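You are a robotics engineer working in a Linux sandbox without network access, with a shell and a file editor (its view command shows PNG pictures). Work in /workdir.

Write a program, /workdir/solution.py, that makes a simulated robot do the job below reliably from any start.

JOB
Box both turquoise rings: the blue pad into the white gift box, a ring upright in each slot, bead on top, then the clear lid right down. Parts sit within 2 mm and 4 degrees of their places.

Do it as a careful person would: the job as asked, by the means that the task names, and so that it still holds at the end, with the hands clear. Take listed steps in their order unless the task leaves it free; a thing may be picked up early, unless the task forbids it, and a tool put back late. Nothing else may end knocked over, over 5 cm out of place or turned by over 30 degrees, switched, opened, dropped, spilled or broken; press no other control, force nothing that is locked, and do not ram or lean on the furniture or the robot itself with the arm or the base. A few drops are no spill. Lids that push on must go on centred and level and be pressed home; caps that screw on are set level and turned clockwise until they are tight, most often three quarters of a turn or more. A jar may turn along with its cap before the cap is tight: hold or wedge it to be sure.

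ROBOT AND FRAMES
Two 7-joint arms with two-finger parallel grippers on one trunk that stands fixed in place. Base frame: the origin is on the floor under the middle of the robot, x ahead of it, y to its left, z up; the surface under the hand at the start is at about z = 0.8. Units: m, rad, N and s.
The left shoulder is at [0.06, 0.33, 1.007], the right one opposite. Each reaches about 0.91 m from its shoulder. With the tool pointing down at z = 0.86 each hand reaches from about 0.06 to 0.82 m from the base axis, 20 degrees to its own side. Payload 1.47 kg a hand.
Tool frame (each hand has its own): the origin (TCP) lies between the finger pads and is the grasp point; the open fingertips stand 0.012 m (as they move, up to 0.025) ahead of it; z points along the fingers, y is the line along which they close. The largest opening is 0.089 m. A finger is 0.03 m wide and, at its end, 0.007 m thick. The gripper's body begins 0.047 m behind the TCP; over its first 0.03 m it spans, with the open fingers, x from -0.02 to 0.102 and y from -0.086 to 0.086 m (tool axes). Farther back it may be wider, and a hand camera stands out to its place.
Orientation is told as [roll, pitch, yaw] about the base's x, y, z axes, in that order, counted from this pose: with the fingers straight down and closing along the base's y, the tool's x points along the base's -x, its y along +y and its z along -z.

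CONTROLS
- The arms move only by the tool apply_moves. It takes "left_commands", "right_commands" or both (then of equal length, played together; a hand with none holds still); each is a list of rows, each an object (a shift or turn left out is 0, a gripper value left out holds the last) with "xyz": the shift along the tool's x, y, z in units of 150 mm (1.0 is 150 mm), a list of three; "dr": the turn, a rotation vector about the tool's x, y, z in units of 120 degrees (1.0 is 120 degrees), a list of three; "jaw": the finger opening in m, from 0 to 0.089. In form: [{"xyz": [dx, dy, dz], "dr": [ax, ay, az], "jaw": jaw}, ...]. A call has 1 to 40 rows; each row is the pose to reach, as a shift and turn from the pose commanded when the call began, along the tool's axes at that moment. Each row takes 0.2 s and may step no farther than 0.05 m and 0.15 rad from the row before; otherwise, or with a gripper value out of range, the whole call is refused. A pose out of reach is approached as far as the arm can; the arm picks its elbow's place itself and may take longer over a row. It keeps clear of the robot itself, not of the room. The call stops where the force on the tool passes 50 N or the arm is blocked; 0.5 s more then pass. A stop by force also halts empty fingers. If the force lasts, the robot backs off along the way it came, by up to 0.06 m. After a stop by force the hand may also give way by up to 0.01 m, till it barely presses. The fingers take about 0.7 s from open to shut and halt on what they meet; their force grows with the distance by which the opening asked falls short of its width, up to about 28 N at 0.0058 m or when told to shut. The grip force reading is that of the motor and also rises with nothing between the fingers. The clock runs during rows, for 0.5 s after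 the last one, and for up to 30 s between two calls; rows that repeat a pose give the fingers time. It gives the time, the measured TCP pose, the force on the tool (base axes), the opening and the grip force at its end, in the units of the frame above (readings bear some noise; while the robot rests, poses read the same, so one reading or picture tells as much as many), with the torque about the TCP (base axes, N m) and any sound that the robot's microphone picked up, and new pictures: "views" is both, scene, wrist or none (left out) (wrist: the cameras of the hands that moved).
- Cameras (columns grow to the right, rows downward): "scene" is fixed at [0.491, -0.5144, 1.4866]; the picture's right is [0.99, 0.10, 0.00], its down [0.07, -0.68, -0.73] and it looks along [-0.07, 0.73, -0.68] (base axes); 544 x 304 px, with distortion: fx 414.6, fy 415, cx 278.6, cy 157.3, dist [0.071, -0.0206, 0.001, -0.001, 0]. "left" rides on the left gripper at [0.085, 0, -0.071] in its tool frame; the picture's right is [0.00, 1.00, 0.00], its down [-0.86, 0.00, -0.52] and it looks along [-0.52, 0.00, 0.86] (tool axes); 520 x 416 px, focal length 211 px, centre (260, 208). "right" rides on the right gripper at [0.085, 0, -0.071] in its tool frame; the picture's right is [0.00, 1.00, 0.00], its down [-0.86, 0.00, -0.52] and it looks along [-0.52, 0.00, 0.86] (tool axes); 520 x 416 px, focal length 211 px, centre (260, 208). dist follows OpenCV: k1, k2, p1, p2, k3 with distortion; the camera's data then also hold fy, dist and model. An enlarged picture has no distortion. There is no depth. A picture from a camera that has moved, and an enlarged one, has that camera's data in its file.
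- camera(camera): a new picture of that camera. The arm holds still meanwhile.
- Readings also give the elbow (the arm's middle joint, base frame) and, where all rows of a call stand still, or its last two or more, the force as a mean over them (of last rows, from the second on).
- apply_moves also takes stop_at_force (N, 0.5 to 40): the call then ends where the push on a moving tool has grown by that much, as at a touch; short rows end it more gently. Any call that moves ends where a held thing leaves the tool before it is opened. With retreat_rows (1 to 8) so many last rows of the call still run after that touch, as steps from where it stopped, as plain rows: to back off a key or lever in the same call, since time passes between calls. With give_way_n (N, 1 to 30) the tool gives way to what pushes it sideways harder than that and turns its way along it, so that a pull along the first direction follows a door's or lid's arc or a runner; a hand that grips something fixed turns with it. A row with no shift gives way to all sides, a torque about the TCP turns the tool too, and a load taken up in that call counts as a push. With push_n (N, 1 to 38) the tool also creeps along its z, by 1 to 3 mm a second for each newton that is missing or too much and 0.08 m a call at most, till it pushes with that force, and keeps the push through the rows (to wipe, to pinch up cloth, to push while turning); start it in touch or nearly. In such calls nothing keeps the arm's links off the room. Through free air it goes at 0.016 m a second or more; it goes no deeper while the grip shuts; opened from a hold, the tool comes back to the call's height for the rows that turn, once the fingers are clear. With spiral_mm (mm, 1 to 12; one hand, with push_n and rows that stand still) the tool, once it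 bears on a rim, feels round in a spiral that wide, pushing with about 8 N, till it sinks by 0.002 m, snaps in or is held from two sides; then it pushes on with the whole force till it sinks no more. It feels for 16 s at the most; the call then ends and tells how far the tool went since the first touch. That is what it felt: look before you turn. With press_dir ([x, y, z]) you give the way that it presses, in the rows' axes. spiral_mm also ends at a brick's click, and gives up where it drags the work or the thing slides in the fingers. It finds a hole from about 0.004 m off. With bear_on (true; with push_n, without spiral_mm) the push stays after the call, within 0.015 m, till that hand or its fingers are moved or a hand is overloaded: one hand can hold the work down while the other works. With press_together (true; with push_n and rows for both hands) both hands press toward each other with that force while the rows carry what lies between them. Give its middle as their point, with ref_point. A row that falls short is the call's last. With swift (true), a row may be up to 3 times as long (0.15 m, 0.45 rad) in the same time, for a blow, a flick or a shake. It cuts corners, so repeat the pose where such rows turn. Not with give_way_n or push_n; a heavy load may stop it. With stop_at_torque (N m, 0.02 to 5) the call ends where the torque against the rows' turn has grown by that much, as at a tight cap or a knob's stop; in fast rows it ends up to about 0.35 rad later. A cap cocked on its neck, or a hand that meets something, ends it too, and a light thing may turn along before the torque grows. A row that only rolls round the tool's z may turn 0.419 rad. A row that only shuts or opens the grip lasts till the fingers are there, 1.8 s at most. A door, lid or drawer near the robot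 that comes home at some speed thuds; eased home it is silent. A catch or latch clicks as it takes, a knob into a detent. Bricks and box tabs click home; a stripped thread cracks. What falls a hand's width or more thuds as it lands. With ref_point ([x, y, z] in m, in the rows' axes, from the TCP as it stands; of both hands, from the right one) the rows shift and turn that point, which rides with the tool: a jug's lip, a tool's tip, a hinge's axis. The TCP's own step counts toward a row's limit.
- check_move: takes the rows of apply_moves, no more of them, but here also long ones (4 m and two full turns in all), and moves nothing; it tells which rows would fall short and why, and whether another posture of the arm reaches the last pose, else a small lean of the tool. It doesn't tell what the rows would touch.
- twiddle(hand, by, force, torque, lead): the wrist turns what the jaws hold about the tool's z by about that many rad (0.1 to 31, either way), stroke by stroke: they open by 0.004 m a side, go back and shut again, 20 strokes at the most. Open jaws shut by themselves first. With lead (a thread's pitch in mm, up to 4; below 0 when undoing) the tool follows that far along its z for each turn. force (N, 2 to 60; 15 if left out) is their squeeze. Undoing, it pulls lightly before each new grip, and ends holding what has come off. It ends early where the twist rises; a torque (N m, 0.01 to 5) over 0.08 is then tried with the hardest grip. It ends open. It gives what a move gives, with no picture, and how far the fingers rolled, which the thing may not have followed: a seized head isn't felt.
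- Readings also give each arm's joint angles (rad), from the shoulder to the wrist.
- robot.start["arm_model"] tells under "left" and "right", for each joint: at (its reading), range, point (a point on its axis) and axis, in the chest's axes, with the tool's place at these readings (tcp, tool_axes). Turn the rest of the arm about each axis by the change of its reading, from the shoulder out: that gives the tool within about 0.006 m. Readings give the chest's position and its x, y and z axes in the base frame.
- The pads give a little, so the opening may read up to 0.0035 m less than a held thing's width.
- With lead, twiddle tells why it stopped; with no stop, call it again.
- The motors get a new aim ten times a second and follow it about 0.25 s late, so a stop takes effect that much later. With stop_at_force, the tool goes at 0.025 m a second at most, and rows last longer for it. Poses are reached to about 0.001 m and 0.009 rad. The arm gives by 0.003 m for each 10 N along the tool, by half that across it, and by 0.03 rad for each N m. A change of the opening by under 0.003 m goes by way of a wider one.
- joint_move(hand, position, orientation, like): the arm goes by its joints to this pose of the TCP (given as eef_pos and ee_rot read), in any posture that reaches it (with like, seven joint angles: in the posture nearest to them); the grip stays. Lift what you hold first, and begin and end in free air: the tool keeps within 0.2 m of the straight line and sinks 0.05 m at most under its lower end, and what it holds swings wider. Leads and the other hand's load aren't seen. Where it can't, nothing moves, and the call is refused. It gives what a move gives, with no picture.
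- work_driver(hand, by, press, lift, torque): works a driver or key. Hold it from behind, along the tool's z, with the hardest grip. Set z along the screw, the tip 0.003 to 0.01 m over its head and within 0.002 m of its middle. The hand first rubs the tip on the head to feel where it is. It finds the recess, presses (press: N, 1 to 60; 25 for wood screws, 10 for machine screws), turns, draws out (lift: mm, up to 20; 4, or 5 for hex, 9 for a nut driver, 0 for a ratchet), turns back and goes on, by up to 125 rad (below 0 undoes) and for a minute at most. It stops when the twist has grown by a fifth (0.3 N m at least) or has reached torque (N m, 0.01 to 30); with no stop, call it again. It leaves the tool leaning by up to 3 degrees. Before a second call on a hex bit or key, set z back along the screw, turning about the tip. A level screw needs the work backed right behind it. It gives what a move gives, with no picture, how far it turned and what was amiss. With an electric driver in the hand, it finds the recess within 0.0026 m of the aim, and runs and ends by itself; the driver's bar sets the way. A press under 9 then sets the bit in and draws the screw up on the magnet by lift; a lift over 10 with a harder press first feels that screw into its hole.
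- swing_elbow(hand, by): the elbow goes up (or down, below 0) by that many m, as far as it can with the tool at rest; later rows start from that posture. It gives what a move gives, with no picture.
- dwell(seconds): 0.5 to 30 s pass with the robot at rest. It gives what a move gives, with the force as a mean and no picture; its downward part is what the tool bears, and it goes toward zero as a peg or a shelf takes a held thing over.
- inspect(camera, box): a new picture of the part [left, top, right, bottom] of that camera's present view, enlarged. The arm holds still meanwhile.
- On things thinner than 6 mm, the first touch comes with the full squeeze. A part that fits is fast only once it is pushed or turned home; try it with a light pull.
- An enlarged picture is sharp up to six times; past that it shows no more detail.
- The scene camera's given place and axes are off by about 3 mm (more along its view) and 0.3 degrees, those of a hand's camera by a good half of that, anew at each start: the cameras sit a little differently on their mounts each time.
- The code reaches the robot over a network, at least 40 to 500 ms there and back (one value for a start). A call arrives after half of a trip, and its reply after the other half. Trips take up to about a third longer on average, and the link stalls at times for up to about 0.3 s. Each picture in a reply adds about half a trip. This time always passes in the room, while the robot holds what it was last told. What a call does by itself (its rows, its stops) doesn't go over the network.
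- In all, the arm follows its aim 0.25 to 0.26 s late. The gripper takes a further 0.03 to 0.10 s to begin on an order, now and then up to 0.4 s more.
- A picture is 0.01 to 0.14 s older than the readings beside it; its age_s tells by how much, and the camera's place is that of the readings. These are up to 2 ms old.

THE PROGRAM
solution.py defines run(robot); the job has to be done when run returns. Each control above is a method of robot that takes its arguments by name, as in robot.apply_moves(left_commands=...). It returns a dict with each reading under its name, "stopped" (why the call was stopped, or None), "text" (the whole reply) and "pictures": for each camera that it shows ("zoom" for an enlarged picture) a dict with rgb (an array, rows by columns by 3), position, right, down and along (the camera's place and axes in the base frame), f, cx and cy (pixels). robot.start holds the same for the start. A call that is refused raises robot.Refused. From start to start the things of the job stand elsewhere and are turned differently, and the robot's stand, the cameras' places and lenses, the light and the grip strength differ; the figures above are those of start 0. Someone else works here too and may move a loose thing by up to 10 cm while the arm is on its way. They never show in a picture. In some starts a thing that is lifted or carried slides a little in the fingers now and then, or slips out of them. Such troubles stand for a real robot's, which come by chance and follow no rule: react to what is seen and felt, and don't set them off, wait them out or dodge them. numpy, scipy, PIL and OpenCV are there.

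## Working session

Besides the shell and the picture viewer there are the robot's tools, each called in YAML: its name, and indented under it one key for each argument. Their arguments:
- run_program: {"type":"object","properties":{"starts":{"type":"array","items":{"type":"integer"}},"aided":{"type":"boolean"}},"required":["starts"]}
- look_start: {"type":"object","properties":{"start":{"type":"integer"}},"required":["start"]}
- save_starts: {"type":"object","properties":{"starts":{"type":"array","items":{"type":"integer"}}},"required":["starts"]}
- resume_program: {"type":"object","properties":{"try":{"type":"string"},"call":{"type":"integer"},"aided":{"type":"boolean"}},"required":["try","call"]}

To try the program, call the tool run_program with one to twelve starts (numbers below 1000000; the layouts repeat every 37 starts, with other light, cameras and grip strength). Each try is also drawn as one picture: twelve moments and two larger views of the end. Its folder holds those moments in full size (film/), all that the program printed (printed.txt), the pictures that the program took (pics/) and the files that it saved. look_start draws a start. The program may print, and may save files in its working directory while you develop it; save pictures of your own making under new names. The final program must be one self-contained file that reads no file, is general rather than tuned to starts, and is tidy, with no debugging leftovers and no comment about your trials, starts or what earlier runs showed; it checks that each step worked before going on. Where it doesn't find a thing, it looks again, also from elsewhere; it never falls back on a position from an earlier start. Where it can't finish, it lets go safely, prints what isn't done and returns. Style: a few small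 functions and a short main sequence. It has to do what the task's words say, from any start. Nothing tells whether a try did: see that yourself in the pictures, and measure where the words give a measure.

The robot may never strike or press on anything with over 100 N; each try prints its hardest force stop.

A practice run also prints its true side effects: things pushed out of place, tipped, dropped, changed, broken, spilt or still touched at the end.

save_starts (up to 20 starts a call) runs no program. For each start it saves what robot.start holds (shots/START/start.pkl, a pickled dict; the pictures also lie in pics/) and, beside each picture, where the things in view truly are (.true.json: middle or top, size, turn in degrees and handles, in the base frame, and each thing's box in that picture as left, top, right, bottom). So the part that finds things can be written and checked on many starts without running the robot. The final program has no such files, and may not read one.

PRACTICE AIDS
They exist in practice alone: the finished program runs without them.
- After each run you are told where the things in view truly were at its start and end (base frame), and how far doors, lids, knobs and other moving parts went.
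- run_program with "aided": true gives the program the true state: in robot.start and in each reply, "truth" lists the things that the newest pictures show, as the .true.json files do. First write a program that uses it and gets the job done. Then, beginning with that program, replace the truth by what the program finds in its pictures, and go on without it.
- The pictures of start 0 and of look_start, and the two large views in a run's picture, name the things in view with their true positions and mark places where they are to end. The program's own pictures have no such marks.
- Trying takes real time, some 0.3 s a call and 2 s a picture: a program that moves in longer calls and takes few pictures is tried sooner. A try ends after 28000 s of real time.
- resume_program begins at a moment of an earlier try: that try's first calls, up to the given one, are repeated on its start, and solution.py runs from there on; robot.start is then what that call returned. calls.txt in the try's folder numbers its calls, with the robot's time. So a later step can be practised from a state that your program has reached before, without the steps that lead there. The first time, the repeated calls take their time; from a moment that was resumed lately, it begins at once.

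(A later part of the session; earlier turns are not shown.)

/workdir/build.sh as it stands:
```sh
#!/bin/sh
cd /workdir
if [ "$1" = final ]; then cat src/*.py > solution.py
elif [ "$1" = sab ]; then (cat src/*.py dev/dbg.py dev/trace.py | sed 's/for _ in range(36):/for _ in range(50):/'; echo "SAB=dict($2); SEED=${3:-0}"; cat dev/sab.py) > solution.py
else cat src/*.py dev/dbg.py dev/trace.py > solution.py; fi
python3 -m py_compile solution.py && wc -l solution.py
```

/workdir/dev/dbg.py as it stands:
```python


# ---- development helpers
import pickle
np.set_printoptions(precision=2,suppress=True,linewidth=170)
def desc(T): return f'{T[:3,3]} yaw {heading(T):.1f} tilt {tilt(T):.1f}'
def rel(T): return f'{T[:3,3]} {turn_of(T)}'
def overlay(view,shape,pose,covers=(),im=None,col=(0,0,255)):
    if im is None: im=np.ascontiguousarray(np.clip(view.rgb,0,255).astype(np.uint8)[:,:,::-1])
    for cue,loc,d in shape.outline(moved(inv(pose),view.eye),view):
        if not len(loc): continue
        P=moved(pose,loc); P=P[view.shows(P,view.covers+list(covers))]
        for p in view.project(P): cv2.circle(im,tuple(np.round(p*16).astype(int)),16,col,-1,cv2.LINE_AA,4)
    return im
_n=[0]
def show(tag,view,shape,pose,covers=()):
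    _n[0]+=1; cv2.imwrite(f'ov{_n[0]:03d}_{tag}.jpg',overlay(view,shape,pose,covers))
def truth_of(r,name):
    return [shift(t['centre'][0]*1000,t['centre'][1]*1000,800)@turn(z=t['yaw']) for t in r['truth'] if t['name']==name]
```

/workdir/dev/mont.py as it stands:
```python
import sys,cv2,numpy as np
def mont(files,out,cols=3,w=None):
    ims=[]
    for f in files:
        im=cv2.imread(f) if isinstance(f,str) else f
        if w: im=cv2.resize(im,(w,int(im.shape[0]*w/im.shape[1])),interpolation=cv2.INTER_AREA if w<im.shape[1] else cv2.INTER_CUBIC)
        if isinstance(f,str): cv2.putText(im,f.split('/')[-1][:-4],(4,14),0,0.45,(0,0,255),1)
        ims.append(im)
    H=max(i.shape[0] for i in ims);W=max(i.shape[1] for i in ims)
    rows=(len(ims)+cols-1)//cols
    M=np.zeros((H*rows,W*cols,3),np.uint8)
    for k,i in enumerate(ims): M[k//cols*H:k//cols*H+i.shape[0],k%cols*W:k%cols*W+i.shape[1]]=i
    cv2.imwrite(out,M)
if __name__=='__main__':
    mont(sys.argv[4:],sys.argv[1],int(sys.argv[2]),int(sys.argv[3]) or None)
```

```bash
cd /workdir && ./build.sh final && wc -l solution.py && awk 'length>100' solution.py | wc -l && grep -c -E "truth|pickle|imwrite|open\(" solution.py; python3 -m py_compile solution.py && echo compiled; python3 -m pyflakes solution.py 2>&1 | head; ls runs | tail -8
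```

```text
1577 solution.py
1577 solution.py
0
0
compiled
python3.13: No module named pyflakes
034_start157
035_start157
036_start157
039_start157
039_start194
039_start268
039_start269
039_start527
```

```bash
cd /workdir && sed -n 1,420p solution.py
```

```text
"""Box two rings: the pad into the gift box, a ring into each slot, the lid on top.

Lengths are in mm and angles in degrees; a pose is a 4 x 4 matrix in the base frame.
Every part is found by fitting its outline to pictures from the hand cameras.
"""
from collections import Counter, namedtuple
from functools import cache
from heapq import heapify, heappop, heappush
from itertools import product

import cv2
import numpy as np
from numpy.linalg import inv, norm
from scipy.spatial.transform import Rotation

TABLE = 800.0


class Trouble(Exception):
    """A step did not work out; it can be tried again after a new look."""


# ---------------------------------------------------------------- poses

def shift(x=0.0, y=0.0, z=0.0):
    pose = np.eye(4)
    pose[:3, 3] = x, y, z
    return pose


def turn(x=0.0, y=0.0, z=0.0):
    """The turn by a rotation vector."""
    pose = np.eye(4)
    pose[:3, :3] = Rotation.from_rotvec([x, y, z], degrees=True).as_matrix()
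    return pose


def turn_of(pose):
    return Rotation.from_matrix(pose[:3, :3]).as_rotvec(degrees=True)


def moved(pose, points):
    return np.asarray(points, float) @ pose[:3, :3].T + pose[:3, 3]


def unit(vectors):
    return vectors / np.maximum(norm(vectors, axis=-1, keepdims=True), 1e-9)


def heading(pose):
    return np.degrees(np.arctan2(pose[1, 0], pose[0, 0]))


def tilt(pose):
    return np.degrees(np.arccos(np.clip(pose[2, 2], -1, 1)))


def levelled(pose):
    return shift(*pose[:3, 3]) @ turn(z=heading(pose))


def gap(a, b):
    """Distance and angle between two poses."""
    step = inv(a) @ b
    return norm(step[:3, 3]), norm(turn_of(step))


def alike(a, b, distance=5.0, angle=6.0):
    return all(np.less(gap(a, b), (distance, angle)))


# ---------------------------------------------------------------- shapes

def cuboid(x, y, z):
    """Lowest and highest corner, from three ranges; a number stands for plus and minus."""
    return np.array([(-r, r) if np.isscalar(r) else sorted(r) for r in (x, y, z)], float).T


def corners(solid):
    return np.array(list(product(*solid.T)))


def walls(inner, outer, top):
    ranges = [(inner, outer), (-inner, -outer)]
    return ([cuboid(r, outer, (0, top)) for r in ranges]
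            + [cuboid(outer, r, (0, top)) for r in ranges])


def rectangle(x, y, z, y0=0.0):
    ends = [(x, y0 + y, z), (-x, y0 + y, z), (-x, y0 - y, z), (x, y0 - y, z)]
    return list(zip(ends, ends[1:] + ends[:1]))


def wireframe(x, y, top):
    posts = [((a, b, 0), (a, b, top)) for a in (x, -x) for b in (y, -y)]
    return rectangle(x, y, 0) + rectangle(x, y, top) + posts


def surface(solids, spacing=4.0):
    """Points spread over the faces of solids."""
    points = []
    for solid in solids:
        grid = np.array(list(product(*(np.linspace(low, high, int((high - low) / spacing) + 2)
                                       for low, high in solid.T))))
        points.append(grid[((grid == solid[0]) | (grid == solid[1])).any(1)])
    return np.vstack(points)


def along_lines(lines, spacing):
    """Evenly spaced points on line segments, and the lines' directions there."""
    points, directions = [], []
    for start, end in np.array(lines, float):
        count = max(2, round(norm(end - start) / spacing))
        points += list(start + np.outer((np.arange(count) + 1) / (count + 1), end - start))
        directions += [unit(end - start)] * count
    return np.array(points), np.array(directions)


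def hidden(points, eye, solids):
    """Which points cannot be seen from the eye because a solid is in between."""
    covered = np.zeros(len(points), bool)
    rays = eye - points + 1e-9
    for low, high in solids:
        a, b = (low + 0.2 - points) / rays, (high - 0.2 - points) / rays
        enter, leave = np.minimum(a, b).max(1), np.maximum(a, b).min(1)
        covered |= (enter < leave) & (leave > 0) & (enter < 1)
    return covered


class Block:
    """A part with straight edges; its origin is the middle of its foot.

    It looks the same after a turn by `period`. A part that is carried may also stand `raised`
    above the table, in the box.
    """

    def __init__(self, solids, lines, cue, period, raised=None, clear=False):
        self.solids, self.cue, self.period = solids, cue, period
        self.raised, self.clear = raised, clear
        self.points, self.directions = along_lines(lines, 3.0)
        self.corners = np.vstack([corners(solid) for solid in solids])
        self.half, self.height = self.corners.max(0)[:2], self.corners[:, 2].max()
        self.middle = np.array([0, 0, self.height / 2])
        self.radius = norm(self.corners - self.middle, axis=1).max()
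        self.skin = surface([cuboid(*self.half + 0.3, (0, self.height + 0.3))])
        rims, _ = along_lines(wireframe(*self.half, self.height), self.radius / 4)
        self.rims = rims - self.middle
        self.outward = np.sign(self.rims) * np.isclose(abs(self.rims), abs(self.rims).max(0))

    def turned_like(self, pose, other):
        """Of the poses that look like this one, the one turned least from another."""
        twins = [pose @ turn(z=yaw) for yaw in range(0, 360, self.period)]
        return min(twins, key=lambda pose: gap(pose, other)[1])

    def outline(self, eye, view):
        """Edge points and directions seen from the eye, by the colour cue that shows them."""
        seen = ~hidden(self.points, eye, self.solids)
        return [("colour", self.points[seen], self.directions[seen])]


def support(normals, half, power):
    """The points of a rounded cushion at which it has these outward normals."""
    dual = power / (power - 1)
    size = np.abs(normals * half) + 1e-9
    scale = (size ** dual).sum(-1, keepdims=True) ** (1 / power)
    return half * np.sign(normals) * size ** (dual - 1) / scale


class Ring:
    """The origin is the middle of the band, y goes through the hole, z points at the bead."""

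    band_radius, wire = 9.2, 0.95
    bead, bead_half, bead_power = np.array([0, 0, 12.8]), np.array([7.45, 5.5, 2.6]), 2.8
    solids = [cuboid(9.8, 1.5, 9.8), cuboid(7.5, 5.5, (9.8, 16))]
    skin = surface(solids)
    middle, radius, clear = np.array([0, 0, 3.0]), 15.0, False

    def band(self, count):
        """Points on the middle line of the band, its directions and its half section there.

        The band is a coil of wire, three turns wide at the foot and four toward the bead.
        """
        angle = np.linspace(-140, 140, count)
        fourth = np.sign(angle) * (abs(angle) > 85)
        sin, cos = np.sin(np.radians(angle)), np.cos(np.radians(angle))
        line = -np.c_[self.band_radius * sin, self.wire * (fourth / 2 - angle / 360),
                      self.band_radius * cos]
        half = self.wire * np.c_[np.full(count, 0.6), (3 + abs(fourth)) / 2]
        return line, np.c_[-cos, np.zeros(count), sin], half

    def outline(self, eye, view):
        sight = unit(eye - self.bead)
        first = unit(np.cross(sight, [0.3, 0.5, 0.8]))
        angle = np.linspace(0, 2 * np.pi, 40, endpoint=False)[:, None]
        normals = np.cos(angle) * first + np.sin(angle) * np.cross(sight, first)
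        bead = self.bead + support(normals, self.bead_half, self.bead_power)
        line, directions, half = self.band(36)
        across = unit(np.cross(directions, eye - line))
        section = support(np.c_[(across * unit(line)).sum(1), across[:, 1]], half, 3.0)
        edge = section[:, :1] * unit(line) + section[:, 1:] * [0, 1, 0]
        band, directions = np.vstack([line + edge, line - edge]), np.vstack([directions] * 2)
        if abs(sight[1]) < 0.5:    # seen edge-on, the band shows its ends too
            end = unit(np.cross([0, 1, 0], eye)) * (self.band_radius + self.wire / 2)
            ends = [side * end + (0, y, 0) for side in (1, -1) for y in np.linspace(-1, 1, 5)]
            band, directions = np.vstack([band, ends]), np.vstack([directions, [(0, 1, 0)] * 10])
        seen = ~hidden(band, eye, [cuboid(7.8, 5.8, (9.5, 15.5))])
        return [("turquoise", bead, np.cross(sight, normals)),
                ("colour", band[seen], directions[seen])]


def fingertip(opening):
    """How far the fingertips stand ahead of the TCP; the fingers swing on links."""
    return np.sqrt(55.0 ** 2 - (opening / 2 - 9.0) ** 2) - 29.9


def finger_solids(opening):
    tip, solids = fingertip(opening), []
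    for side in (1, -1):
        face = side * opening / 2
        solids += [cuboid(15.5, (face, face + 7 * side), (tip - 40, tip)),
                   cuboid(15.5, (face, face + 14 * side), (tip - 60, tip - 15))]
    return solids


class Fingers:
    """The outline of a hand's own fingers, by which its camera is calibrated."""

    clear = False

    def outline(self, eye, view):
        tip, lines = fingertip(view.opening) - 0.9, []
        for side in (1, -1):
            face, plate, back = side * (view.opening / 2 + np.array([0, 2.5, 6.93]))
            lines += [((15.85, plate, tip - 1.1), (15.85, back, tip - 1.1)),
                      ((15.85, back, tip - 1.1), (15.85, back, tip - 13)),
                      ((-14.45, face, tip - 4), (-14.45, face, tip - 33))]
            if view.opening > 40:
                lines += [((12, face, tip), (-12, face, tip))]
        return [("colour", *along_lines(lines, 1.0))]


PAD_SLOT, HOLDER_SLOT = 10.45, 20.9    # from the part's middle, along its y
SLOT_DEPTH, BOX_FLOOR, BOX_SHOULDER, BOX_RIM = 11.0, 3.8, 11.8, 18.4


def slot_lines(y, top):
    return rectangle(10.55, 2.45, top, y) + rectangle(10.55, 2.45, top, -y)


PAD = Block([cuboid(22.2, 22.2, (0, 19.4))],
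            wireframe(22.2, 22.2, 19.4) + slot_lines(PAD_SLOT, 19.4), "navy", 180, BOX_FLOOR)
HOLDER = Block([cuboid(18.8, 41.6, (0, 17.8))],
               wireframe(18.8, 41.6, 17.8) + slot_lines(HOLDER_SLOT, 17.8), "brown", 180)
BOX = Block([cuboid(28.8, 28.8, (0, BOX_FLOOR))] + walls(22.8, 28.8, BOX_SHOULDER)
            + walls(22.8, 25.4, BOX_RIM),
            wireframe(28.8, 28.8, BOX_SHOULDER) + rectangle(25.4, 25.4, BOX_RIM)
            + rectangle(22.8, 22.8, BOX_RIM), "blue", 90)
LID = Block([cuboid(28.8, 28.8, (0, 34.6))],
            wireframe(28.8, 28.8, 34.6), "haze", 90, BOX_SHOULDER, clear=True)
RING = Ring()


# ---------------------------------------------------------------- pictures and fits

def turquoise(rgb):
    red, green, blue = np.moveaxis(rgb, -1, 0)
    return (np.minimum(green, blue) - red) / (green + 20)


def blue(rgb):
    return np.log((rgb[..., 2] + 10) / (rgb[..., 0] + 10))


def navy(rgb):
    shade = rgb[..., 1] / np.percentile(rgb[..., 1], 85)
    return np.clip(3 - 5 * shade, 0, 1) * np.clip(blue(rgb) + 0.2, 0, 0.4)


CUES = {
    "colour": lambda rgb: rgb,
    "turquoise": lambda rgb: 200 * np.clip(turquoise(rgb), -0.1, 0.3),
    "blue": blue,
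    "navy": navy,
    "haze": lambda rgb: blue(rgb) + 0.1 * np.log(270 - rgb[..., 0]),
    "brown": lambda rgb: np.log((rgb[..., 0] + 10) / (rgb[..., 1] + 10)),
}


def sample(image, pixels):
    """The image's values at sub-pixel places, given as rows x columns x 2."""
    return cv2.remap(image, pixels.astype(np.float32), None, cv2.INTER_LINEAR,
                     borderMode=cv2.BORDER_REPLICATE)


class View:
    """A picture from a hand camera, with the poses of that camera and hand."""

    def __init__(self, picture, camera, tool, opening):
        self.rgb = cv2.GaussianBlur(picture["rgb"].astype(np.float32), (0, 0), 0.9)
        self.camera, self.tool, self.opening = camera, tool, opening
        self.eye, self.focal = camera[:3, 3], picture["f"]
        self.centre = np.array([picture["cx"], picture["cy"]]) - 0.5
        self.covers = [(tool, finger_solids(opening) + [cuboid(22, 50, (-130, -40))])]
        self.cues = {}

    def cue(self, name):
        if name not in self.cues:
            self.cues[name] = CUES[name](self.rgb)
        return self.cues[name]

    def project(self, points):
        local = (points - self.eye) @ self.camera[:3, :3]
        return local[..., :2] / local[..., 2:] * self.focal + self.centre

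    def ray(self, pixel):
        return unit(self.camera[:3, :3] @ np.r_[(pixel - self.centre) / self.focal, 1])

    def at_height(self, pixel, z):
        ray = self.ray(pixel)
        return self.eye + ray * (z - self.eye[2]) / ray[2]

    def scale(self, point):
        """Pixels per mm at a point."""
        return self.focal / ((point - self.eye) @ self.camera[:3, 2])

    def normals(self, points, directions):
        along = unit(self.project(points + 0.1 * directions) - self.project(points))
        return np.stack([-along[..., 1], along[..., 0]], -1)

    def shows(self, points, covers=(), clear=False):
        """Which points lie in the picture with nothing known in front, nor behind a clear part."""
        pixels = self.project(points)
        seen = ((pixels > 3) & (pixels < np.array(self.rgb.shape[1::-1]) - 4)).all(1)
        seen &= (points - self.eye) @ self.camera[:3, 2] > 0
        points = 2 * points - self.eye if clear else points
        for pose, solids in covers:
            back = inv(pose)
            seen &= ~hidden(moved(back, points), moved(back, self.eye), solids)
        return seen

    def tint(self, shape, covers, width):
        """A block's colour cue, blurred by so many pixels; unknown where others show through."""
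        cue = cv2.GaussianBlur(self.cue(shape.cue), (0, 0), 0.5 * width)
        for pose, solids in covers if shape.clear else ():
            points = moved(pose, np.vstack([corners(solid) for solid in solids]))
            if (self.scale(points) > 0).all():
                hull = cv2.convexHull(self.project(points).astype(np.int32))
                cv2.fillConvexPoly(cue, hull, np.nan)
        return cue

    def edges(self, cue, pixels, normals, reach):
        """Offsets along the normals to the best edges within reach, and their strengths."""
        steps = np.arange(-reach - 1, reach + 1.01, 0.5)
        line = pixels[:, None] + steps[:, None] * normals[:, None]
        aside = 2 * normals[:, None, ::-1] * [1, -1]
        profile = sum(np.atleast_3d(sample(self.cue(cue), line + k * aside)) for k in (-1, 0, 1))
        slope, steps = norm(profile[:, 2:] - profile[:, :-2], axis=2) / 3, steps[1:-1]
        before, at, after = slope[:, :-2], slope[:, 1:-1], slope[:, 2:]
        peaks = at * (at >= before) * (at >= after)
        top = np.argmax(peaks * np.exp(-(steps[1:-1] / reach) ** 2), 1)
        before, at, after, peak = (a[np.arange(len(top)), top] for a in (before, at, after, peaks))
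        fine = 0.25 * (before - after) / np.minimum(before - 2 * at + after, -1e-6)
        return steps[1:-1][top] + np.clip(fine, -0.5, 0.5), peak


Fit = namedtuple("Fit", "pose quality")    # quality: the share of the outline that lies on edges
SPREAD = 350.0    # how far from the others a part may lie


def best(fits):
    return max(fits, key=lambda fit: fit.quality, default=Fit(None, 0.0))


def edge_errors(shape, pose, view, covers, reach):
    """Per outline point: mm to the nearest edge, its weight, glare, and slopes by the pose."""
    scale, rows = view.scale(pose[:3, 3]), []
    for cue, local, directions in shape.outline(moved(inv(pose), view.eye), view):
        seen = view.shows(moved(pose, local), view.covers + covers, shape.clear)
        if not seen.any():
            continue
        local, points = local[seen], moved(pose, local[seen])
        pixels = view.project(points)
        normals = view.normals(points, directions[seen] @ pose[:3, :3].T)
        offsets, strengths = view.edges(cue, pixels, normals, max(2.0, reach * scale))
        by_shift = np.stack([((view.project(points + 0.01 * axis) - pixels) * normals).sum(1)
                             for axis in pose[:3, :3].T], 1) / (0.01 * scale)
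        by_turn = np.radians(np.cross(local, by_shift))
        weights = np.clip(strengths / 3 - 0.3, 0, 1)
        glare = (sample(view.rgb, pixels[None])[0].min(1) > 248) & (weights <= 0.2)
        rows.append(np.c_[offsets / scale, weights, glare, by_shift, by_turn])
    return np.vstack(rows or [np.zeros((0, 9))])


def refine(shape, guess, views, spread, covers=(), reaches=(1.5, 1.0, 0.7, 0.5, 0.5)):
    """The pose near a guess that lays the outline on the pictures' edges.

    spread tells how far the guess may be off along and about its own x, y and z.
    """
    pose, trust = guess, np.diag(0.3 / np.square(spread))
    for reach in np.repeat(reaches, 2):
        rows = np.vstack([edge_errors(shape, pose, view, list(covers), reach) for view in views])
        if len(rows) < 15:
            return Fit(guess, 0.0)
        (errors, weights, glare), slopes = rows[:, :3].T, rows[:, 3:]
        weighted = slopes.T * weights / (1 + (3 * errors / reach) ** 2)
        drift = inv(guess) @ pose
        pull = weighted @ errors - trust @ np.r_[drift[:3, 3], turn_of(drift)]
        step = np.linalg.solve(weighted @ slopes + trust, pull)
        pose = pose @ shift(*step[:3]) @ turn(*step[3:])
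    on_edge = (weights > 0.2) & (np.abs(errors) < 0.35)
    return Fit(pose, np.average(on_edge, weights=1 - 0.6 * glare))


def silhouette(shape, pose, view):
    """Points round a block's outer contour in a view, and their directions."""
    points = moved(pose, shape.corners)
    hull = points[cv2.convexHull(view.project(points).astype(np.float32), returnPoints=False)[:, 0]]
    return along_lines(list(zip(hull, np.roll(hull, -1, 0))), 4.0)
```

run_program:
  starts: [715,716,717,718,719,720,721,722,723,724,725,726]

```text
start 715: the program ran to its end; ended at 442 s after 278 calls; force stops 0; side effects: none; picture: runs/040_start715/film.png
truly, at the start (base frame, m): gift box middle [0.647, -0.109, 0.809], turned 6.0 degrees; slotted pad middle [0.679, -0.02, 0.81], turned -136.0 degrees; turquoise ring middle [0.553, -0.121, 0.813], turned -159.0 degrees; turquoise ring middle [0.628, 0.035, 0.813], turned -11.0 degrees; clear lid middle [0.647, -0.24, 0.817], turned -39.0 degrees; ring holder middle [0.52, -0.067, 0.809], turned -90.0 degrees; drying cloth middle [0.601, 0.203, 0.801]; side nippers middle [0.526, -0.444, 0.806], turned 92.0 degrees; side nippers handle middle [0.564, -0.449, 0.806], turned to 25.0 degrees (shut 25.0, open 0.0); lamp shade middle [0.667, -0.543, 1.149], turned to 0.0 degrees (shut -40.0, open 40.0)
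truly, at the end (base frame, m): gift box middle [0.646, -0.108, 0.809], turned 7.0 degrees; slotted pad middle [0.647, -0.108, 0.814], turned -83.0 degrees; turquoise ring middle [0.657, -0.106, 0.826], turned -83.0 degrees; turquoise ring middle [0.636, -0.109, 0.826], turned 97.0 degrees; clear lid middle [0.646, -0.108, 0.829], turned 7.0 degrees; side nippers middle [0.526, -0.444, 0.806], turned 92.0 degrees; side nippers handle middle [0.564, -0.449, 0.806], turned to 25.0 degrees (shut 25.0, open 0.0); drying cloth middle [0.601, 0.203, 0.801]; ring holder middle [0.52, -0.067, 0.809], turned -90.0 degrees; lamp shade middle [0.667, -0.543, 1.149], turned to 0.0 degrees (shut -40.0, open 40.0)
truly, parts that move: side nippers handle turns from 25 (shut) to 0 (open) degrees: 25 at the start, 25 to 25 on the way, 25 at the end; lamp shade turns from -40 (shut) to 40 (open) degrees: 0 at the start, 0 to 0 on the way, 0 at the end; round-nose pliers handle turns from 18 (shut) to 0 (open) degrees: 18.3 at the start, 18.3 to 18.3 on the way, 18.3 at the end
Trouble: the second ring has slipped out of the fingers
Both rings are boxed.

start 716: the program ran to its end; ended at 384 s after 238 calls; force stops 0; side effects: none; picture: runs/040_start716/film.png
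truly, at the start (base frame, m): gift box middle [0.711, -0.082, 0.809], turned -120.0 degrees; slotted pad middle [0.559, 0.072, 0.81], turned 56.0 degrees; turquoise ring middle [0.575, -0.076, 0.813], turned -79.0 degrees; turquoise ring middle [0.697, 0.1, 0.813], turned -76.0 degrees; clear lid middle [0.736, -0.17, 0.817], turned -177.0 degrees; ring holder middle [0.57, -0.017, 0.809], turned -90.0 degrees
truly, at the end (base frame, m): gift box middle [0.713, -0.082, 0.809], turned -120.0 degrees; slotted pad middle [0.713, -0.082, 0.814], turned -30.0 degrees; turquoise ring middle [0.708, -0.092, 0.826], turned -30.0 degrees; turquoise ring middle [0.719, -0.073, 0.826], turned -30.0 degrees; clear lid middle [0.713, -0.082, 0.829], turned -120.0 degrees; side nippers middle [0.577, -0.394, 0.806], turned 92.0 degrees; side nippers handle middle [0.614, -0.399, 0.806], turned to 25.0 degrees (shut 25.0, open 0.0); drying cloth middle [0.651, 0.253, 0.801]; lamp shade middle [0.717, -0.493, 1.149], turned to 0.0 degrees (shut -40.0, open 40.0); ring holder middle [0.57, -0.017, 0.809], turned -90.0 degrees
truly, parts that move: side nippers handle turns from 25 (shut) to 0 (open) degrees: 25 at the start, 25 to 25 on the way, 25 at the end; round-nose pliers handle turns from 18 (shut) to 0 (open) degrees: 18.3 at the start, 18.3 to 18.3 on the way, 18.3 at the end; lamp shade turns from -40 (shut) to 40 (open) degrees: 0 at the start, 0 to 0 on the way, 0 at the end
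Both rings are boxed.

start 717: the program ran to its end; ended at 579 s after 319 calls; force stops 0; side effects: none; picture: runs/040_start717/film.png
truly, at the start (base frame, m): gift box middle [0.668, -0.074, 0.809], turned 151.0 degrees; slotted pad middle [0.558, 0.047, 0.81], turned 114.0 degrees; turquoise ring middle [0.544, -0.137, 0.813], turned -15.0 degrees; turquoise ring middle [0.61, -0.14, 0.813], turned 120.0 degrees; clear lid middle [0.583, -0.254, 0.817], turned -160.0 degrees; ring holder middle [0.52, -0.067, 0.809], turned -90.0 degrees; drying cloth middle [0.601, 0.203, 0.801]; side nippers middle [0.526, -0.444, 0.806], turned 92.0 degrees; side nippers handle middle [0.564, -0.449, 0.806], turned to 25.0 degrees (shut 25.0, open 0.0); lamp shade middle [0.667, -0.543, 1.149], turned to 0.0 degrees (shut -40.0, open 40.0)
truly, at the end (base frame, m): gift box middle [0.669, -0.074, 0.809], turned 151.0 degrees; slotted pad middle [0.669, -0.073, 0.814], turned 61.0 degrees; turquoise ring middle [0.66, -0.068, 0.826], turned -119.0 degrees; turquoise ring middle [0.678, -0.078, 0.826], turned 60.0 degrees; clear lid middle [0.669, -0.073, 0.829], turned 151.0 degrees; side nippers middle [0.526, -0.444, 0.806], turned 92.0 degrees; side nippers handle middle [0.564, -0.449, 0.806], turned to 25.0 degrees (shut 25.0, open 0.0); drying cloth middle [0.601, 0.203, 0.801]; ring holder middle [0.52, -0.067, 0.809], turned -90.0 degrees; lamp shade middle [0.667, -0.543, 1.149], turned to 0.0 degrees (shut -40.0, open 40.0)
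truly, parts that move: side nippers handle turns from 25 (shut) to 0 (open) degrees: 25 at the start, 25 to 25 on the way, 25 at the end; lamp shade turns from -40 (shut) to 40 (open) degrees: 0 at the start, 0 to 0 on the way, 0 at the end; round-nose pliers handle turns from 18 (shut) to 0 (open) degrees: 18.3 at the start, 18.3 to 18.3 on the way, 18.3 at the end
Both rings are boxed.

start 718: the program ran to its end; ended at 407 s after 264 calls; force stops 0; side effects: none; picture: runs/040_start718/film.png
truly, at the start (base frame, m): gift box middle [0.542, 0.032, 0.809], turned -88.0 degrees; slotted pad middle [0.45, 0.03, 0.81], turned 156.0 degrees; turquoise ring middle [0.449, -0.135, 0.813], turned 67.0 degrees; turquoise ring middle [0.673, -0.124, 0.813], turned 66.0 degrees; clear lid middle [0.671, -0.211, 0.817], turned -168.0 degrees; ring holder middle [0.47, -0.067, 0.809], turned -90.0 degrees; drying cloth middle [0.551, 0.203, 0.801]; side nippers middle [0.476, -0.444, 0.806], turned 92.0 degrees; side nippers handle middle [0.514, -0.449, 0.806], turned to 25.0 degrees (shut 25.0, open 0.0); lamp shade middle [0.617, -0.543, 1.149], turned to 0.0 degrees (shut -40.0, open 40.0); round-nose pliers handle middle [0.674, -0.45, 0.806], turned to 18.3 degrees (shut 18.0, open 0.0); round-nose pliers middle [0.704, -0.424, 0.805], turned -32.0 degrees
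truly, at the end (base frame, m): gift box middle [0.543, 0.032, 0.809], turned -84.0 degrees; slotted pad middle [0.543, 0.032, 0.814], turned 96.0 degrees; turquoise ring middle [0.553, 0.034, 0.826], turned 97.0 degrees; turquoise ring middle [0.533, 0.031, 0.826], turned 96.0 degrees; clear lid middle [0.543, 0.032, 0.829], turned -174.0 degrees; side nippers middle [0.476, -0.444, 0.806], turned 92.0 degrees; side nippers handle middle [0.514, -0.449, 0.806], turned to 25.0 degrees (shut 25.0, open 0.0); drying cloth middle [0.551, 0.203, 0.801]; ring holder middle [0.47, -0.067, 0.809], turned -90.0 degrees; lamp shade middle [0.617, -0.543, 1.149], turned to 0.0 degrees (shut -40.0, open 40.0); round-nose pliers handle middle [0.674, -0.45, 0.806], turned to 18.3 degrees (shut 18.0, open 0.0); round-nose pliers middle [0.704, -0.424, 0.805], turned -32.0 degrees
truly, parts that move: side nippers handle turns from 25 (shut) to 0 (open) degrees: 25 at the start, 25 to 25 on the way, 25 at the end; lamp shade turns from -40 (shut) to 40 (open) degrees: 0 at the start, 0 to 0 on the way, 0 at the end; round-nose pliers handle turns from 18 (shut) to 0 (open) degrees: 18.3 at the start, 18.3 to 18.3 on the way, 18.3 at the end
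Both rings are boxed.

start 719: the program ran to its end; ended at 449 s after 282 calls; force stops 0; side effects: none; picture: runs/040_start719/film.png
truly, at the start (base frame, m): gift box middle [0.678, -0.055, 0.809], turned 30.0 degrees; slotted pad middle [0.571, 0.071, 0.81], turned -105.0 degrees; turquoise ring middle [0.5, 0.11, 0.813], turned 132.0 degrees; turquoise ring middle [0.754, -0.038, 0.813], turned 7.0 degrees; clear lid middle [0.673, -0.198, 0.817], turned 112.0 degrees; drying cloth middle [0.651, 0.253, 0.801]; ring holder middle [0.57, -0.017, 0.809], turned -90.0 degrees; side nippers middle [0.576, -0.394, 0.806], turned 92.0 degrees
truly, at the end (base frame, m): gift box middle [0.678, -0.055, 0.809], turned 30.0 degrees; slotted pad middle [0.679, -0.055, 0.814], turned -150.0 degrees; turquoise ring middle [0.674, -0.046, 0.826], turned 30.0 degrees; turquoise ring middle [0.683, -0.064, 0.826], turned 30.0 degrees; clear lid middle [0.678, -0.055, 0.829], turned 30.0 degrees; side nippers middle [0.576, -0.394, 0.806], turned 92.0 degrees; side nippers handle middle [0.614, -0.399, 0.806], turned to 25.0 degrees (shut 25.0, open 0.0); drying cloth middle [0.651, 0.253, 0.801]; lamp shade middle [0.717, -0.493, 1.149], turned to 0.0 degrees (shut -40.0, open 40.0); ring holder middle [0.57, -0.017, 0.809], turned -90.0 degrees
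truly, parts that move: side nippers handle turns from 25 (shut) to 0 (open) degrees: 25 at the start, 25 to 25 on the way, 25 at the end; round-nose pliers handle turns from 18 (shut) to 0 (open) degrees: 18.3 at the start, 18.3 to 18.3 on the way, 18.3 at the end; lamp shade turns from -40 (shut) to 40 (open) degrees: 0 at the start, 0 to 0 on the way, 0 at the end
Both rings are boxed.

start 720: the program ran to its end; ended at 790 s after 502 calls; force stops 0; side effects: none; picture: runs/040_start720/film.png
truly, at the start (base frame, m): gift box middle [0.679, 0.048, 0.809], turned 36.0 degrees; slotted pad middle [0.499, 0.089, 0.81], turned 123.0 degrees; turquoise ring middle [0.513, -0.049, 0.82], turned -84.0 degrees; turquoise ring middle [0.587, 0.094, 0.813], turned -48.0 degrees; clear lid middle [0.637, -0.137, 0.817], turned -167.0 degrees; ring holder middle [0.534, -0.047, 0.809], turned -84.0 degrees; side nippers middle [0.477, -0.394, 0.806], turned 92.0 degrees; side nippers handle middle [0.514, -0.399, 0.806], turned to 25.0 degrees (shut 25.0, open 0.0); drying cloth middle [0.551, 0.253, 0.801]; round-nose pliers middle [0.704, -0.374, 0.805], turned -32.0 degrees; round-nose pliers handle middle [0.674, -0.399, 0.806], turned to 18.3 degrees (shut 18.0, open 0.0); buffing block middle [0.796, -0.114, 0.824]; wooden block middle [0.806, -0.124, 0.808], turned -86.0 degrees; silver wire spool middle [0.811, -0.272, 0.828], turned -90.0 degrees
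truly, at the end (base frame, m): gift box middle [0.681, 0.048, 0.809], turned 35.0 degrees; slotted pad middle [0.681, 0.049, 0.814], turned -145.0 degrees; turquoise ring middle [0.675, 0.057, 0.826], turned -145.0 degrees; turquoise ring middle [0.686, 0.04, 0.826], turned -145.0 degrees; clear lid middle [0.681, 0.048, 0.829], turned 125.0 degrees; side nippers middle [0.477, -0.394, 0.806], turned 92.0 degrees; side nippers handle middle [0.514, -0.399, 0.806], turned to 25.0 degrees (shut 25.0, open 0.0); drying cloth middle [0.551, 0.253, 0.801]; ring holder middle [0.534, -0.047, 0.809], turned -84.0 degrees; round-nose pliers handle middle [0.674, -0.399, 0.806], turned to 18.3 degrees (shut 18.0, open 0.0); crimping pliers middle [0.548, -0.588, 0.805], turned 10.0 degrees; round-nose pliers middle [0.704, -0.374, 0.805], turned -32.0 degrees; flat-nose pliers middle [0.689, -0.482, 0.805], turned -6.0 degrees; crimping pliers handle middle [0.547, -0.617, 0.805], turned to 15.8 degrees (shut 16.0, open 0.0)
truly, parts that move: side nippers handle turns from 25 (shut) to 0 (open) degrees: 25 at the start, 25 to 25 on the way, 25 at the end; round-nose pliers handle turns from 18 (shut) to 0 (open) degrees: 18.3 at the start, 18.3 to 18.3 on the way, 18.3 at the end; crimping pliers handle turns from 16 (shut) to 0 (open) degrees: 15.8 at the start, 15.8 to 15.8 on the way, 15.8 at the end
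Trouble: the pad has slipped out of the fingers
Trouble: the pad has slipped out of the fingers
Trouble: the pad has slipped out of the fingers
Trouble: the pad has slipped out of the fingers
Both rings are boxed.

start 721: the program ran to its end; ended at 401 s after 243 calls; force stops 0; side effects: none; picture: runs/040_start721/film.png
truly, at the start (base frame, m): gift box middle [0.708, 0.042, 0.809], turned -170.0 degrees; slotted pad middle [0.596, 0.113, 0.81], turned -93.0 degrees; turquoise ring middle [0.471, -0.189, 0.813], turned 68.0 degrees; turquoise ring middle [0.617, -0.06, 0.813], turned -4.0 degrees; clear lid middle [0.626, -0.162, 0.817], turned 169.0 degrees; ring holder middle [0.52, -0.017, 0.809], turned -90.0 degrees; drying cloth middle [0.601, 0.253, 0.801]; side nippers middle [0.526, -0.394, 0.806], turned 92.0 degrees; lamp shade middle [0.667, -0.493, 1.149], turned to 0.0 degrees (shut -40.0, open 40.0); side nippers handle middle [0.564, -0.399, 0.806], turned to 25.0 degrees (shut 25.0, open 0.0)
truly, at the end (base frame, m): gift box middle [0.708, 0.045, 0.809], turned -169.0 degrees; slotted pad middle [0.709, 0.046, 0.814], turned -169.0 degrees; turquoise ring middle [0.71, 0.035, 0.826], turned -169.0 degrees; turquoise ring middle [0.706, 0.056, 0.826], turned 11.0 degrees; clear lid middle [0.709, 0.046, 0.829], turned -79.0 degrees; side nippers middle [0.526, -0.394, 0.806], turned 92.0 degrees; side nippers handle middle [0.564, -0.399, 0.806], turned to 25.0 degrees (shut 25.0, open 0.0); drying cloth middle [0.601, 0.253, 0.801]; lamp shade middle [0.667, -0.493, 1.149], turned to 0.0 degrees (shut -40.0, open 40.0); ring holder middle [0.52, -0.017, 0.809], turned -90.0 degrees; crimping pliers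 middle [0.598, -0.588, 0.805], turned 10.0 degrees
truly, parts that move: lamp shade turns from -40 (shut) to 40 (open) degrees: 0 at the start, 0 to 0 on the way, 0 at the end; side nippers handle turns from 25 (shut) to 0 (open) degrees: 25 at the start, 25 to 25 on the way, 25 at the end; round-nose pliers handle turns from 18 (shut) to 0 (open) degrees: 18.3 at the start, 18.3 to 18.3 on the way, 18.3 at the end
Both rings are boxed.

start 722: the program ran to its end; ended at 372 s after 225 calls; force stops 0; side effects: none; picture: runs/040_start722/film.png
truly, at the start (base frame, m): gift box middle [0.66, -0.106, 0.809], turned 44.0 degrees; slotted pad middle [0.571, 0.052, 0.81], turned 135.0 degrees; turquoise ring middle [0.501, -0.237, 0.813], turned 115.0 degrees; turquoise ring middle [0.528, -0.081, 0.813], turned -141.0 degrees; clear lid middle [0.481, -0.155, 0.817], turned 62.0 degrees; lamp shade middle [0.617, -0.543, 1.149], turned to 0.0 degrees (shut -40.0, open 40.0); side nippers middle [0.477, -0.444, 0.806], turned 92.0 degrees; side nippers handle middle [0.514, -0.449, 0.806], turned to 25.0 degrees (shut 25.0, open 0.0); ring holder middle [0.47, -0.067, 0.809], turned -90.0 degrees; drying cloth middle [0.551, 0.203, 0.801]; round-nose pliers handle middle [0.674, -0.449, 0.806], turned to 18.3 degrees (shut 18.0, open 0.0); round-nose pliers middle [0.704, -0.424, 0.805], turned -32.0 degrees; flat-nose pliers middle [0.689, -0.532, 0.805], turned -6.0 degrees; crimping pliers middle [0.548, -0.638, 0.805], turned 10.0 degrees; flat-nose pliers handle middle [0.676, -0.563, 0.806], turned to 13.4 degrees (shut 13.0, open 0.0); crimping pliers handle middle [0.547, -0.667, 0.805], turned to 15.8 degrees (shut 16.0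, open 0.0)
truly, at the end (base frame, m): gift box middle [0.66, -0.105, 0.809], turned 44.0 degrees; slotted pad middle [0.661, -0.105, 0.814], turned 134.0 degrees; turquoise ring middle [0.653, -0.113, 0.826], turned 134.0 degrees; turquoise ring middle [0.668, -0.098, 0.826], turned -46.0 degrees; clear lid middle [0.66, -0.105, 0.829], turned 134.0 degrees; side nippers middle [0.477, -0.444, 0.806], turned 92.0 degrees; side nippers handle middle [0.514, -0.449, 0.806], turned to 25.0 degrees (shut 25.0, open 0.0); drying cloth middle [0.551, 0.203, 0.801]; ring holder middle [0.47, -0.067, 0.809], turned -90.0 degrees; lamp shade middle [0.617, -0.543, 1.149], turned to 0.0 degrees (shut -40.0, open 40.0); round-nose pliers handle middle [0.674, -0.449, 0.806], turned to 18.3 degrees (shut 18.0, open 0.0); round-nose pliers middle [0.704, -0.424, 0.805], turned -32.0 degrees
truly, parts that move: lamp shade turns from -40 (shut) to 40 (open) degrees: 0 at the start, 0 to 0 on the way, 0 at the end; side nippers handle turns from 25 (shut) to 0 (open) degrees: 25 at the start, 25 to 25 on the way, 25 at the end; round-nose pliers handle turns from 18 (shut) to 0 (open) degrees: 18.3 at the start, 18.3 to 18.3 on the way, 18.3 at the end; flat-nose pliers handle turns from 13 (shut) to 0 (open) degrees: 13.4 at the start, 13.4 to 13.4 on the way, 13.4 at the end; crimping pliers handle turns from 16 (shut) to 0 (open) degrees: 15.8 at the start, 15.8 to 15.8 on the way, 15.8 at the end
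Both rings are boxed.

start 723: the program ran to its end; ended at 574 s after 333 calls; force stops 0; side effects: none; picture: runs/040_start723/film.png
truly, at the start (base frame, m): gift box middle [0.657, 0.023, 0.809], turned 68.0 degrees; slotted pad middle [0.705, 0.142, 0.81], turned 96.0 degrees; turquoise ring middle [0.448, 0.04, 0.813], turned -157.0 degrees; turquoise ring middle [0.521, 0.115, 0.813], turned 123.0 degrees; clear lid middle [0.54, -0.091, 0.817], turned 169.0 degrees; ring holder middle [0.52, 0.033, 0.809], turned -90.0 degrees; side nippers middle [0.526, -0.344, 0.806], turned 92.0 degrees; side nippers handle middle [0.564, -0.349, 0.806], turned to 25.0 degrees (shut 25.0, open 0.0); drying cloth middle [0.601, 0.303, 0.801]; round-nose pliers handle middle [0.724, -0.35, 0.806], turned to 18.3 degrees (shut 18.0, open 0.0); round-nose pliers middle [0.754, -0.324, 0.805], turned -32.0 degrees
truly, at the end (base frame, m): gift box middle [0.656, 0.021, 0.809], turned 66.0 degrees; slotted pad middle [0.655, 0.021, 0.814], turned 156.0 degrees; turquoise ring middle [0.652, 0.011, 0.826], turned 154.0 degrees; turquoise ring middle [0.66, 0.031, 0.826], turned 156.0 degrees; clear lid middle [0.656, 0.02, 0.829], turned -114.0 degrees; side nippers middle [0.526, -0.344, 0.806], turned 92.0 degrees; side nippers handle middle [0.564, -0.349, 0.806], turned to 25.0 degrees (shut 25.0, open 0.0); drying cloth middle [0.601, 0.303, 0.801]; ring holder middle [0.52, 0.033, 0.809], turned -90.0 degrees; crimping pliers middle [0.598, -0.538, 0.805], turned 10.0 degrees; crimping pliers handle middle [0.596, -0.568, 0.805], turned to 15.8 degrees (shut 16.0, open 0.0); round-nose pliers handle middle [0.724, -0.35, 0.806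], turned to 18.3 degrees (shut 18.0, open 0.0)
truly, parts that move: side nippers handle turns from 25 (shut) to 0 (open) degrees: 25 at the start, 25 to 25 on the way, 25 at the end; round-nose pliers handle turns from 18 (shut) to 0 (open) degrees: 18.3 at the start, 18.3 to 18.3 on the way, 18.3 at the end; crimping pliers handle turns from 16 (shut) to 0 (open) degrees: 15.8 at the start, 15.8 to 15.8 on the way, 15.8 at the end
Both rings are boxed.

start 724: the program ran to its end; ended at 371 s after 217 calls; force stops 0; side effects: none; picture: runs/040_start724/film.png
truly, at the start (base frame, m): gift box middle [0.664, 0.007, 0.809], turned -119.0 degrees; slotted pad middle [0.519, 0.103, 0.81], turned -56.0 degrees; turquoise ring middle [0.43, 0.061, 0.813], turned -57.0 degrees; turquoise ring middle [0.448, -0.078, 0.813], turned -135.0 degrees; clear lid middle [0.559, -0.074, 0.817], turned -94.0 degrees; drying cloth middle [0.551, 0.253, 0.801]; ring holder middle [0.47, -0.017, 0.809], turned -90.0 degrees; side nippers middle [0.476, -0.394, 0.806], turned 92.0 degrees; side nippers handle middle [0.514, -0.399, 0.806], turned to 25.0 degrees (shut 25.0, open 0.0); round-nose pliers middle [0.704, -0.374, 0.805], turned -32.0 degrees; round-nose pliers handle middle [0.674, -0.4, 0.806], turned to 18.3 degrees (shut 18.0, open 0.0); buffing block middle [0.796, -0.114, 0.824]
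truly, at the end (base frame, m): gift box middle [0.664, 0.007, 0.809], turned -119.0 degrees; slotted pad middle [0.664, 0.007, 0.814], turned 61.0 degrees; turquoise ring middle [0.673, 0.002, 0.826], turned -119.0 degrees; turquoise ring middle [0.655, 0.012, 0.826], turned -119.0 degrees; clear lid middle [0.664, 0.007, 0.829], turned -29.0 degrees; side nippers middle [0.476, -0.394, 0.806], turned 92.0 degrees; side nippers handle middle [0.514, -0.399, 0.806], turned to 25.0 degrees (shut 25.0, open 0.0); drying cloth middle [0.551, 0.253, 0.801]; ring holder middle [0.47, -0.017, 0.809], turned -90.0 degrees; round-nose pliers handle middle [0.674, -0.4, 0.806], turned to 18.3 degrees (shut 18.0, open 0.0); round-nose pliers middle [0.704, -0.374, 0.805], turned -32.0 degrees; flat-nose pliers middle [0.689, -0.482, 0.805], turned -6.0 degrees; crimping pliers handle middle [0.546, -0.618, 0.805], turned to 15.8 degrees (shut 16.0, open 0.0)
truly, parts that move: side nippers handle turns from 25 (shut) to 0 (open) degrees: 25 at the start, 25 to 25 on the way, 25 at the end; round-nose pliers handle turns from 18 (shut) to 0 (open) degrees: 18.3 at the start, 18.3 to 18.3 on the way, 18.3 at the end; crimping pliers handle turns from 16 (shut) to 0 (open) degrees: 15.8 at the start, 15.8 to 15.8 on the way, 15.8 at the end
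Both rings are boxed.

start 725: the program ran to its end; ended at 391 s after 262 calls; force stops 0; side effects: none; picture: runs/040_start725/film.png
truly, at the start (base frame, m): gift box middle [0.676, 0.061, 0.809], turned 27.0 degrees; slotted pad middle [0.566, 0.106, 0.81], turned 40.0 degrees; turquoise ring middle [0.458, 0.037, 0.813], turned 65.0 degrees; turquoise ring middle [0.631, 0.019, 0.804], turned -177.0 degrees; clear lid middle [0.449, -0.091, 0.817], turned -64.0 degrees; ring holder middle [0.552, -0.064, 0.809], turned -75.0 degrees; drying cloth middle [0.551, 0.253, 0.801]; side nippers middle [0.476, -0.394, 0.806], turned 92.0 degrees; side nippers handle middle [0.514, -0.399, 0.806], turned to 25.0 degrees (shut 25.0, open 0.0)
truly, at the end (base frame, m): gift box middle [0.676, 0.062, 0.809], turned 26.0 degrees; slotted pad middle [0.675, 0.062, 0.814], turned 116.0 degrees; turquoise ring middle [0.685, 0.067, 0.826], turned 116.0 degrees; turquoise ring middle [0.666, 0.058, 0.826], turned -64.0 degrees; clear lid middle [0.676, 0.062, 0.829], turned 26.0 degrees; side nippers middle [0.476, -0.394, 0.806], turned 92.0 degrees; side nippers handle middle [0.514, -0.399, 0.806], turned to 25.0 degrees (shut 25.0, open 0.0); drying cloth middle [0.551, 0.253, 0.801]; ring holder middle [0.552, -0.064, 0.809], turned -75.0 degrees; round-nose pliers handle middle [0.674, -0.4, 0.806], turned to 18.3 degrees (shut 18.0, open 0.0); round-nose pliers middle [0.704, -0.374, 0.805], turned -32.0 degrees; flat-nose pliers middle [0.689, -0.482, 0.805], turned -6.0 degrees; crimping pliers handle middle [0.546, -0.618, 0.805], turned to 15.8 degrees (shut 16.0, open 0.0)
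truly, parts that move: side nippers handle turns from 25 (shut) to 0 (open) degrees: 25 at the start, 25 to 25 on the way, 25 at the end; round-nose pliers handle turns from 18 (shut) to 0 (open) degrees: 18.3 at the start, 18.3 to 18.3 on the way, 18.3 at the end; crimping pliers handle turns from 16 (shut) to 0 (open) degrees: 15.8 at the start, 15.8 to 15.8 on the way, 15.8 at the end
Both rings are boxed.

start 726: the program ran to its end; ended at 378 s after 246 calls; force stops 0; side effects: none; picture: runs/040_start726/film.png
truly, at the start (base frame, m): gift box middle [0.578, -0.012, 0.809], turned -95.0 degrees; slotted pad middle [0.672, 0.004, 0.81], turned 50.0 degrees; turquoise ring middle [0.408, -0.107, 0.813], turned 162.0 degrees; turquoise ring middle [0.442, 0.118, 0.813], turned 43.0 degrees; clear lid middle [0.553, -0.109, 0.817], turned 115.0 degrees; ring holder middle [0.47, 0.033, 0.809], turned -90.0 degrees; lamp shade middle [0.617, -0.443, 1.149], turned to 0.0 degrees (shut -40.0, open 40.0); side nippers middle [0.477, -0.344, 0.806], turned 92.0 degrees; side nippers handle middle [0.514, -0.349, 0.806], turned to 25.0 degrees (shut 25.0, open 0.0); drying cloth middle [0.551, 0.303, 0.801]
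truly, at the end (base frame, m): gift box middle [0.578, -0.013, 0.809], turned -95.0 degrees; slotted pad middle [0.578, -0.013, 0.814], turned -95.0 degrees; turquoise ring middle [0.588, -0.014, 0.826], turned 85.0 degrees; turquoise ring middle [0.567, -0.013, 0.826], turned 85.0 degrees; clear lid middle [0.578, -0.013, 0.829], turned 85.0 degrees; side nippers middle [0.477, -0.344, 0.806], turned 92.0 degrees; side nippers handle middle [0.514, -0.349, 0.806], turned to 25.0 degrees (shut 25.0, open 0.0); lamp shade middle [0.617, -0.443, 1.149], turned to 0.0 degrees (shut -40.0, open 40.0); drying cloth middle [0.551, 0.303, 0.801]; ring holder middle [0.47, 0.033, 0.809], turned -90.0 degrees; crimping pliers middle [0.548, -0.538, 0.805], turned 10.0 degrees; round-nose pliers handle middle [0.674, -0.349, 0.806], turned to 18.3 degrees (shut 18.0, open 0.0); crimping pliers handle middle [0.547, -0.567, 0.805], turned to 15.8 degrees (shut 16.0, open 0.0); round-nose pliers middle [0.704, -0.324, 0.805], turned -32.0 degrees; flat-nose pliers middle [0.689, -0.432, 0.805], turned -6.0 degrees; flat-nose pliers handle middle [0.676, -0.463, 0.806], turned to 13.4 degrees (shut 13.0, open 0.0)
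truly, parts that move: lamp shade turns from -40 (shut) to 40 (open) degrees: 0 at the start, 0 to 0 on the way, 0 at the end; side nippers handle turns from 25 (shut) to 0 (open) degrees: 25 at the start, 25 to 25 on the way, 25 at the end; round-nose pliers handle turns from 18 (shut) to 0 (open) degrees: 18.3 at the start, 18.3 to 18.3 on the way, 18.3 at the end; crimping pliers handle turns from 16 (shut) to 0 (open) degrees: 15.8 at the start, 15.8 to 15.8 on the way, 15.8 at the end; flat-nose pliers handle turns from 13 (shut) to 0 (open) degrees: 13.4 at the start, 13.4 to 13.4 on the way, 13.4 at the end
Both rings are boxed.
```

```bash
cd /workdir && cp solution.py dev/final_040.py && f=""; for s in 715 716 717 718 719 720 721 722 723 724 725 726; do f="$f $(ls runs/040_start$s/pics/*zoom*.png | sort -V | tail -1)"; done; python3 dev/mont.py view/a.png 4 330 $f; ls runs/040_start720 ; grep -n -i -E "thud|left the tool|leaves|stopped" runs/040_start720/calls.txt | head -20; head -5 runs/040_start720/calls.txt; for s in 715 716 717 718 719 720 721 722 723 724 725 726; do echo $s $(grep -c -i thud runs/040_start$s/calls.txt); done
```

```text
calls.txt
film
film.png
pics
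printed.txt
solution.py
1 0.9 s swing_elbow
2 3.3 s apply_moves
3 4.3 s swing_elbow
4 5.5 s swing_elbow
5 7.3 s apply_moves
715 0
716 0
717 0
718 0
719 0
720 0
721 0
722 0
723 0
724 0
725 0
726 0
```

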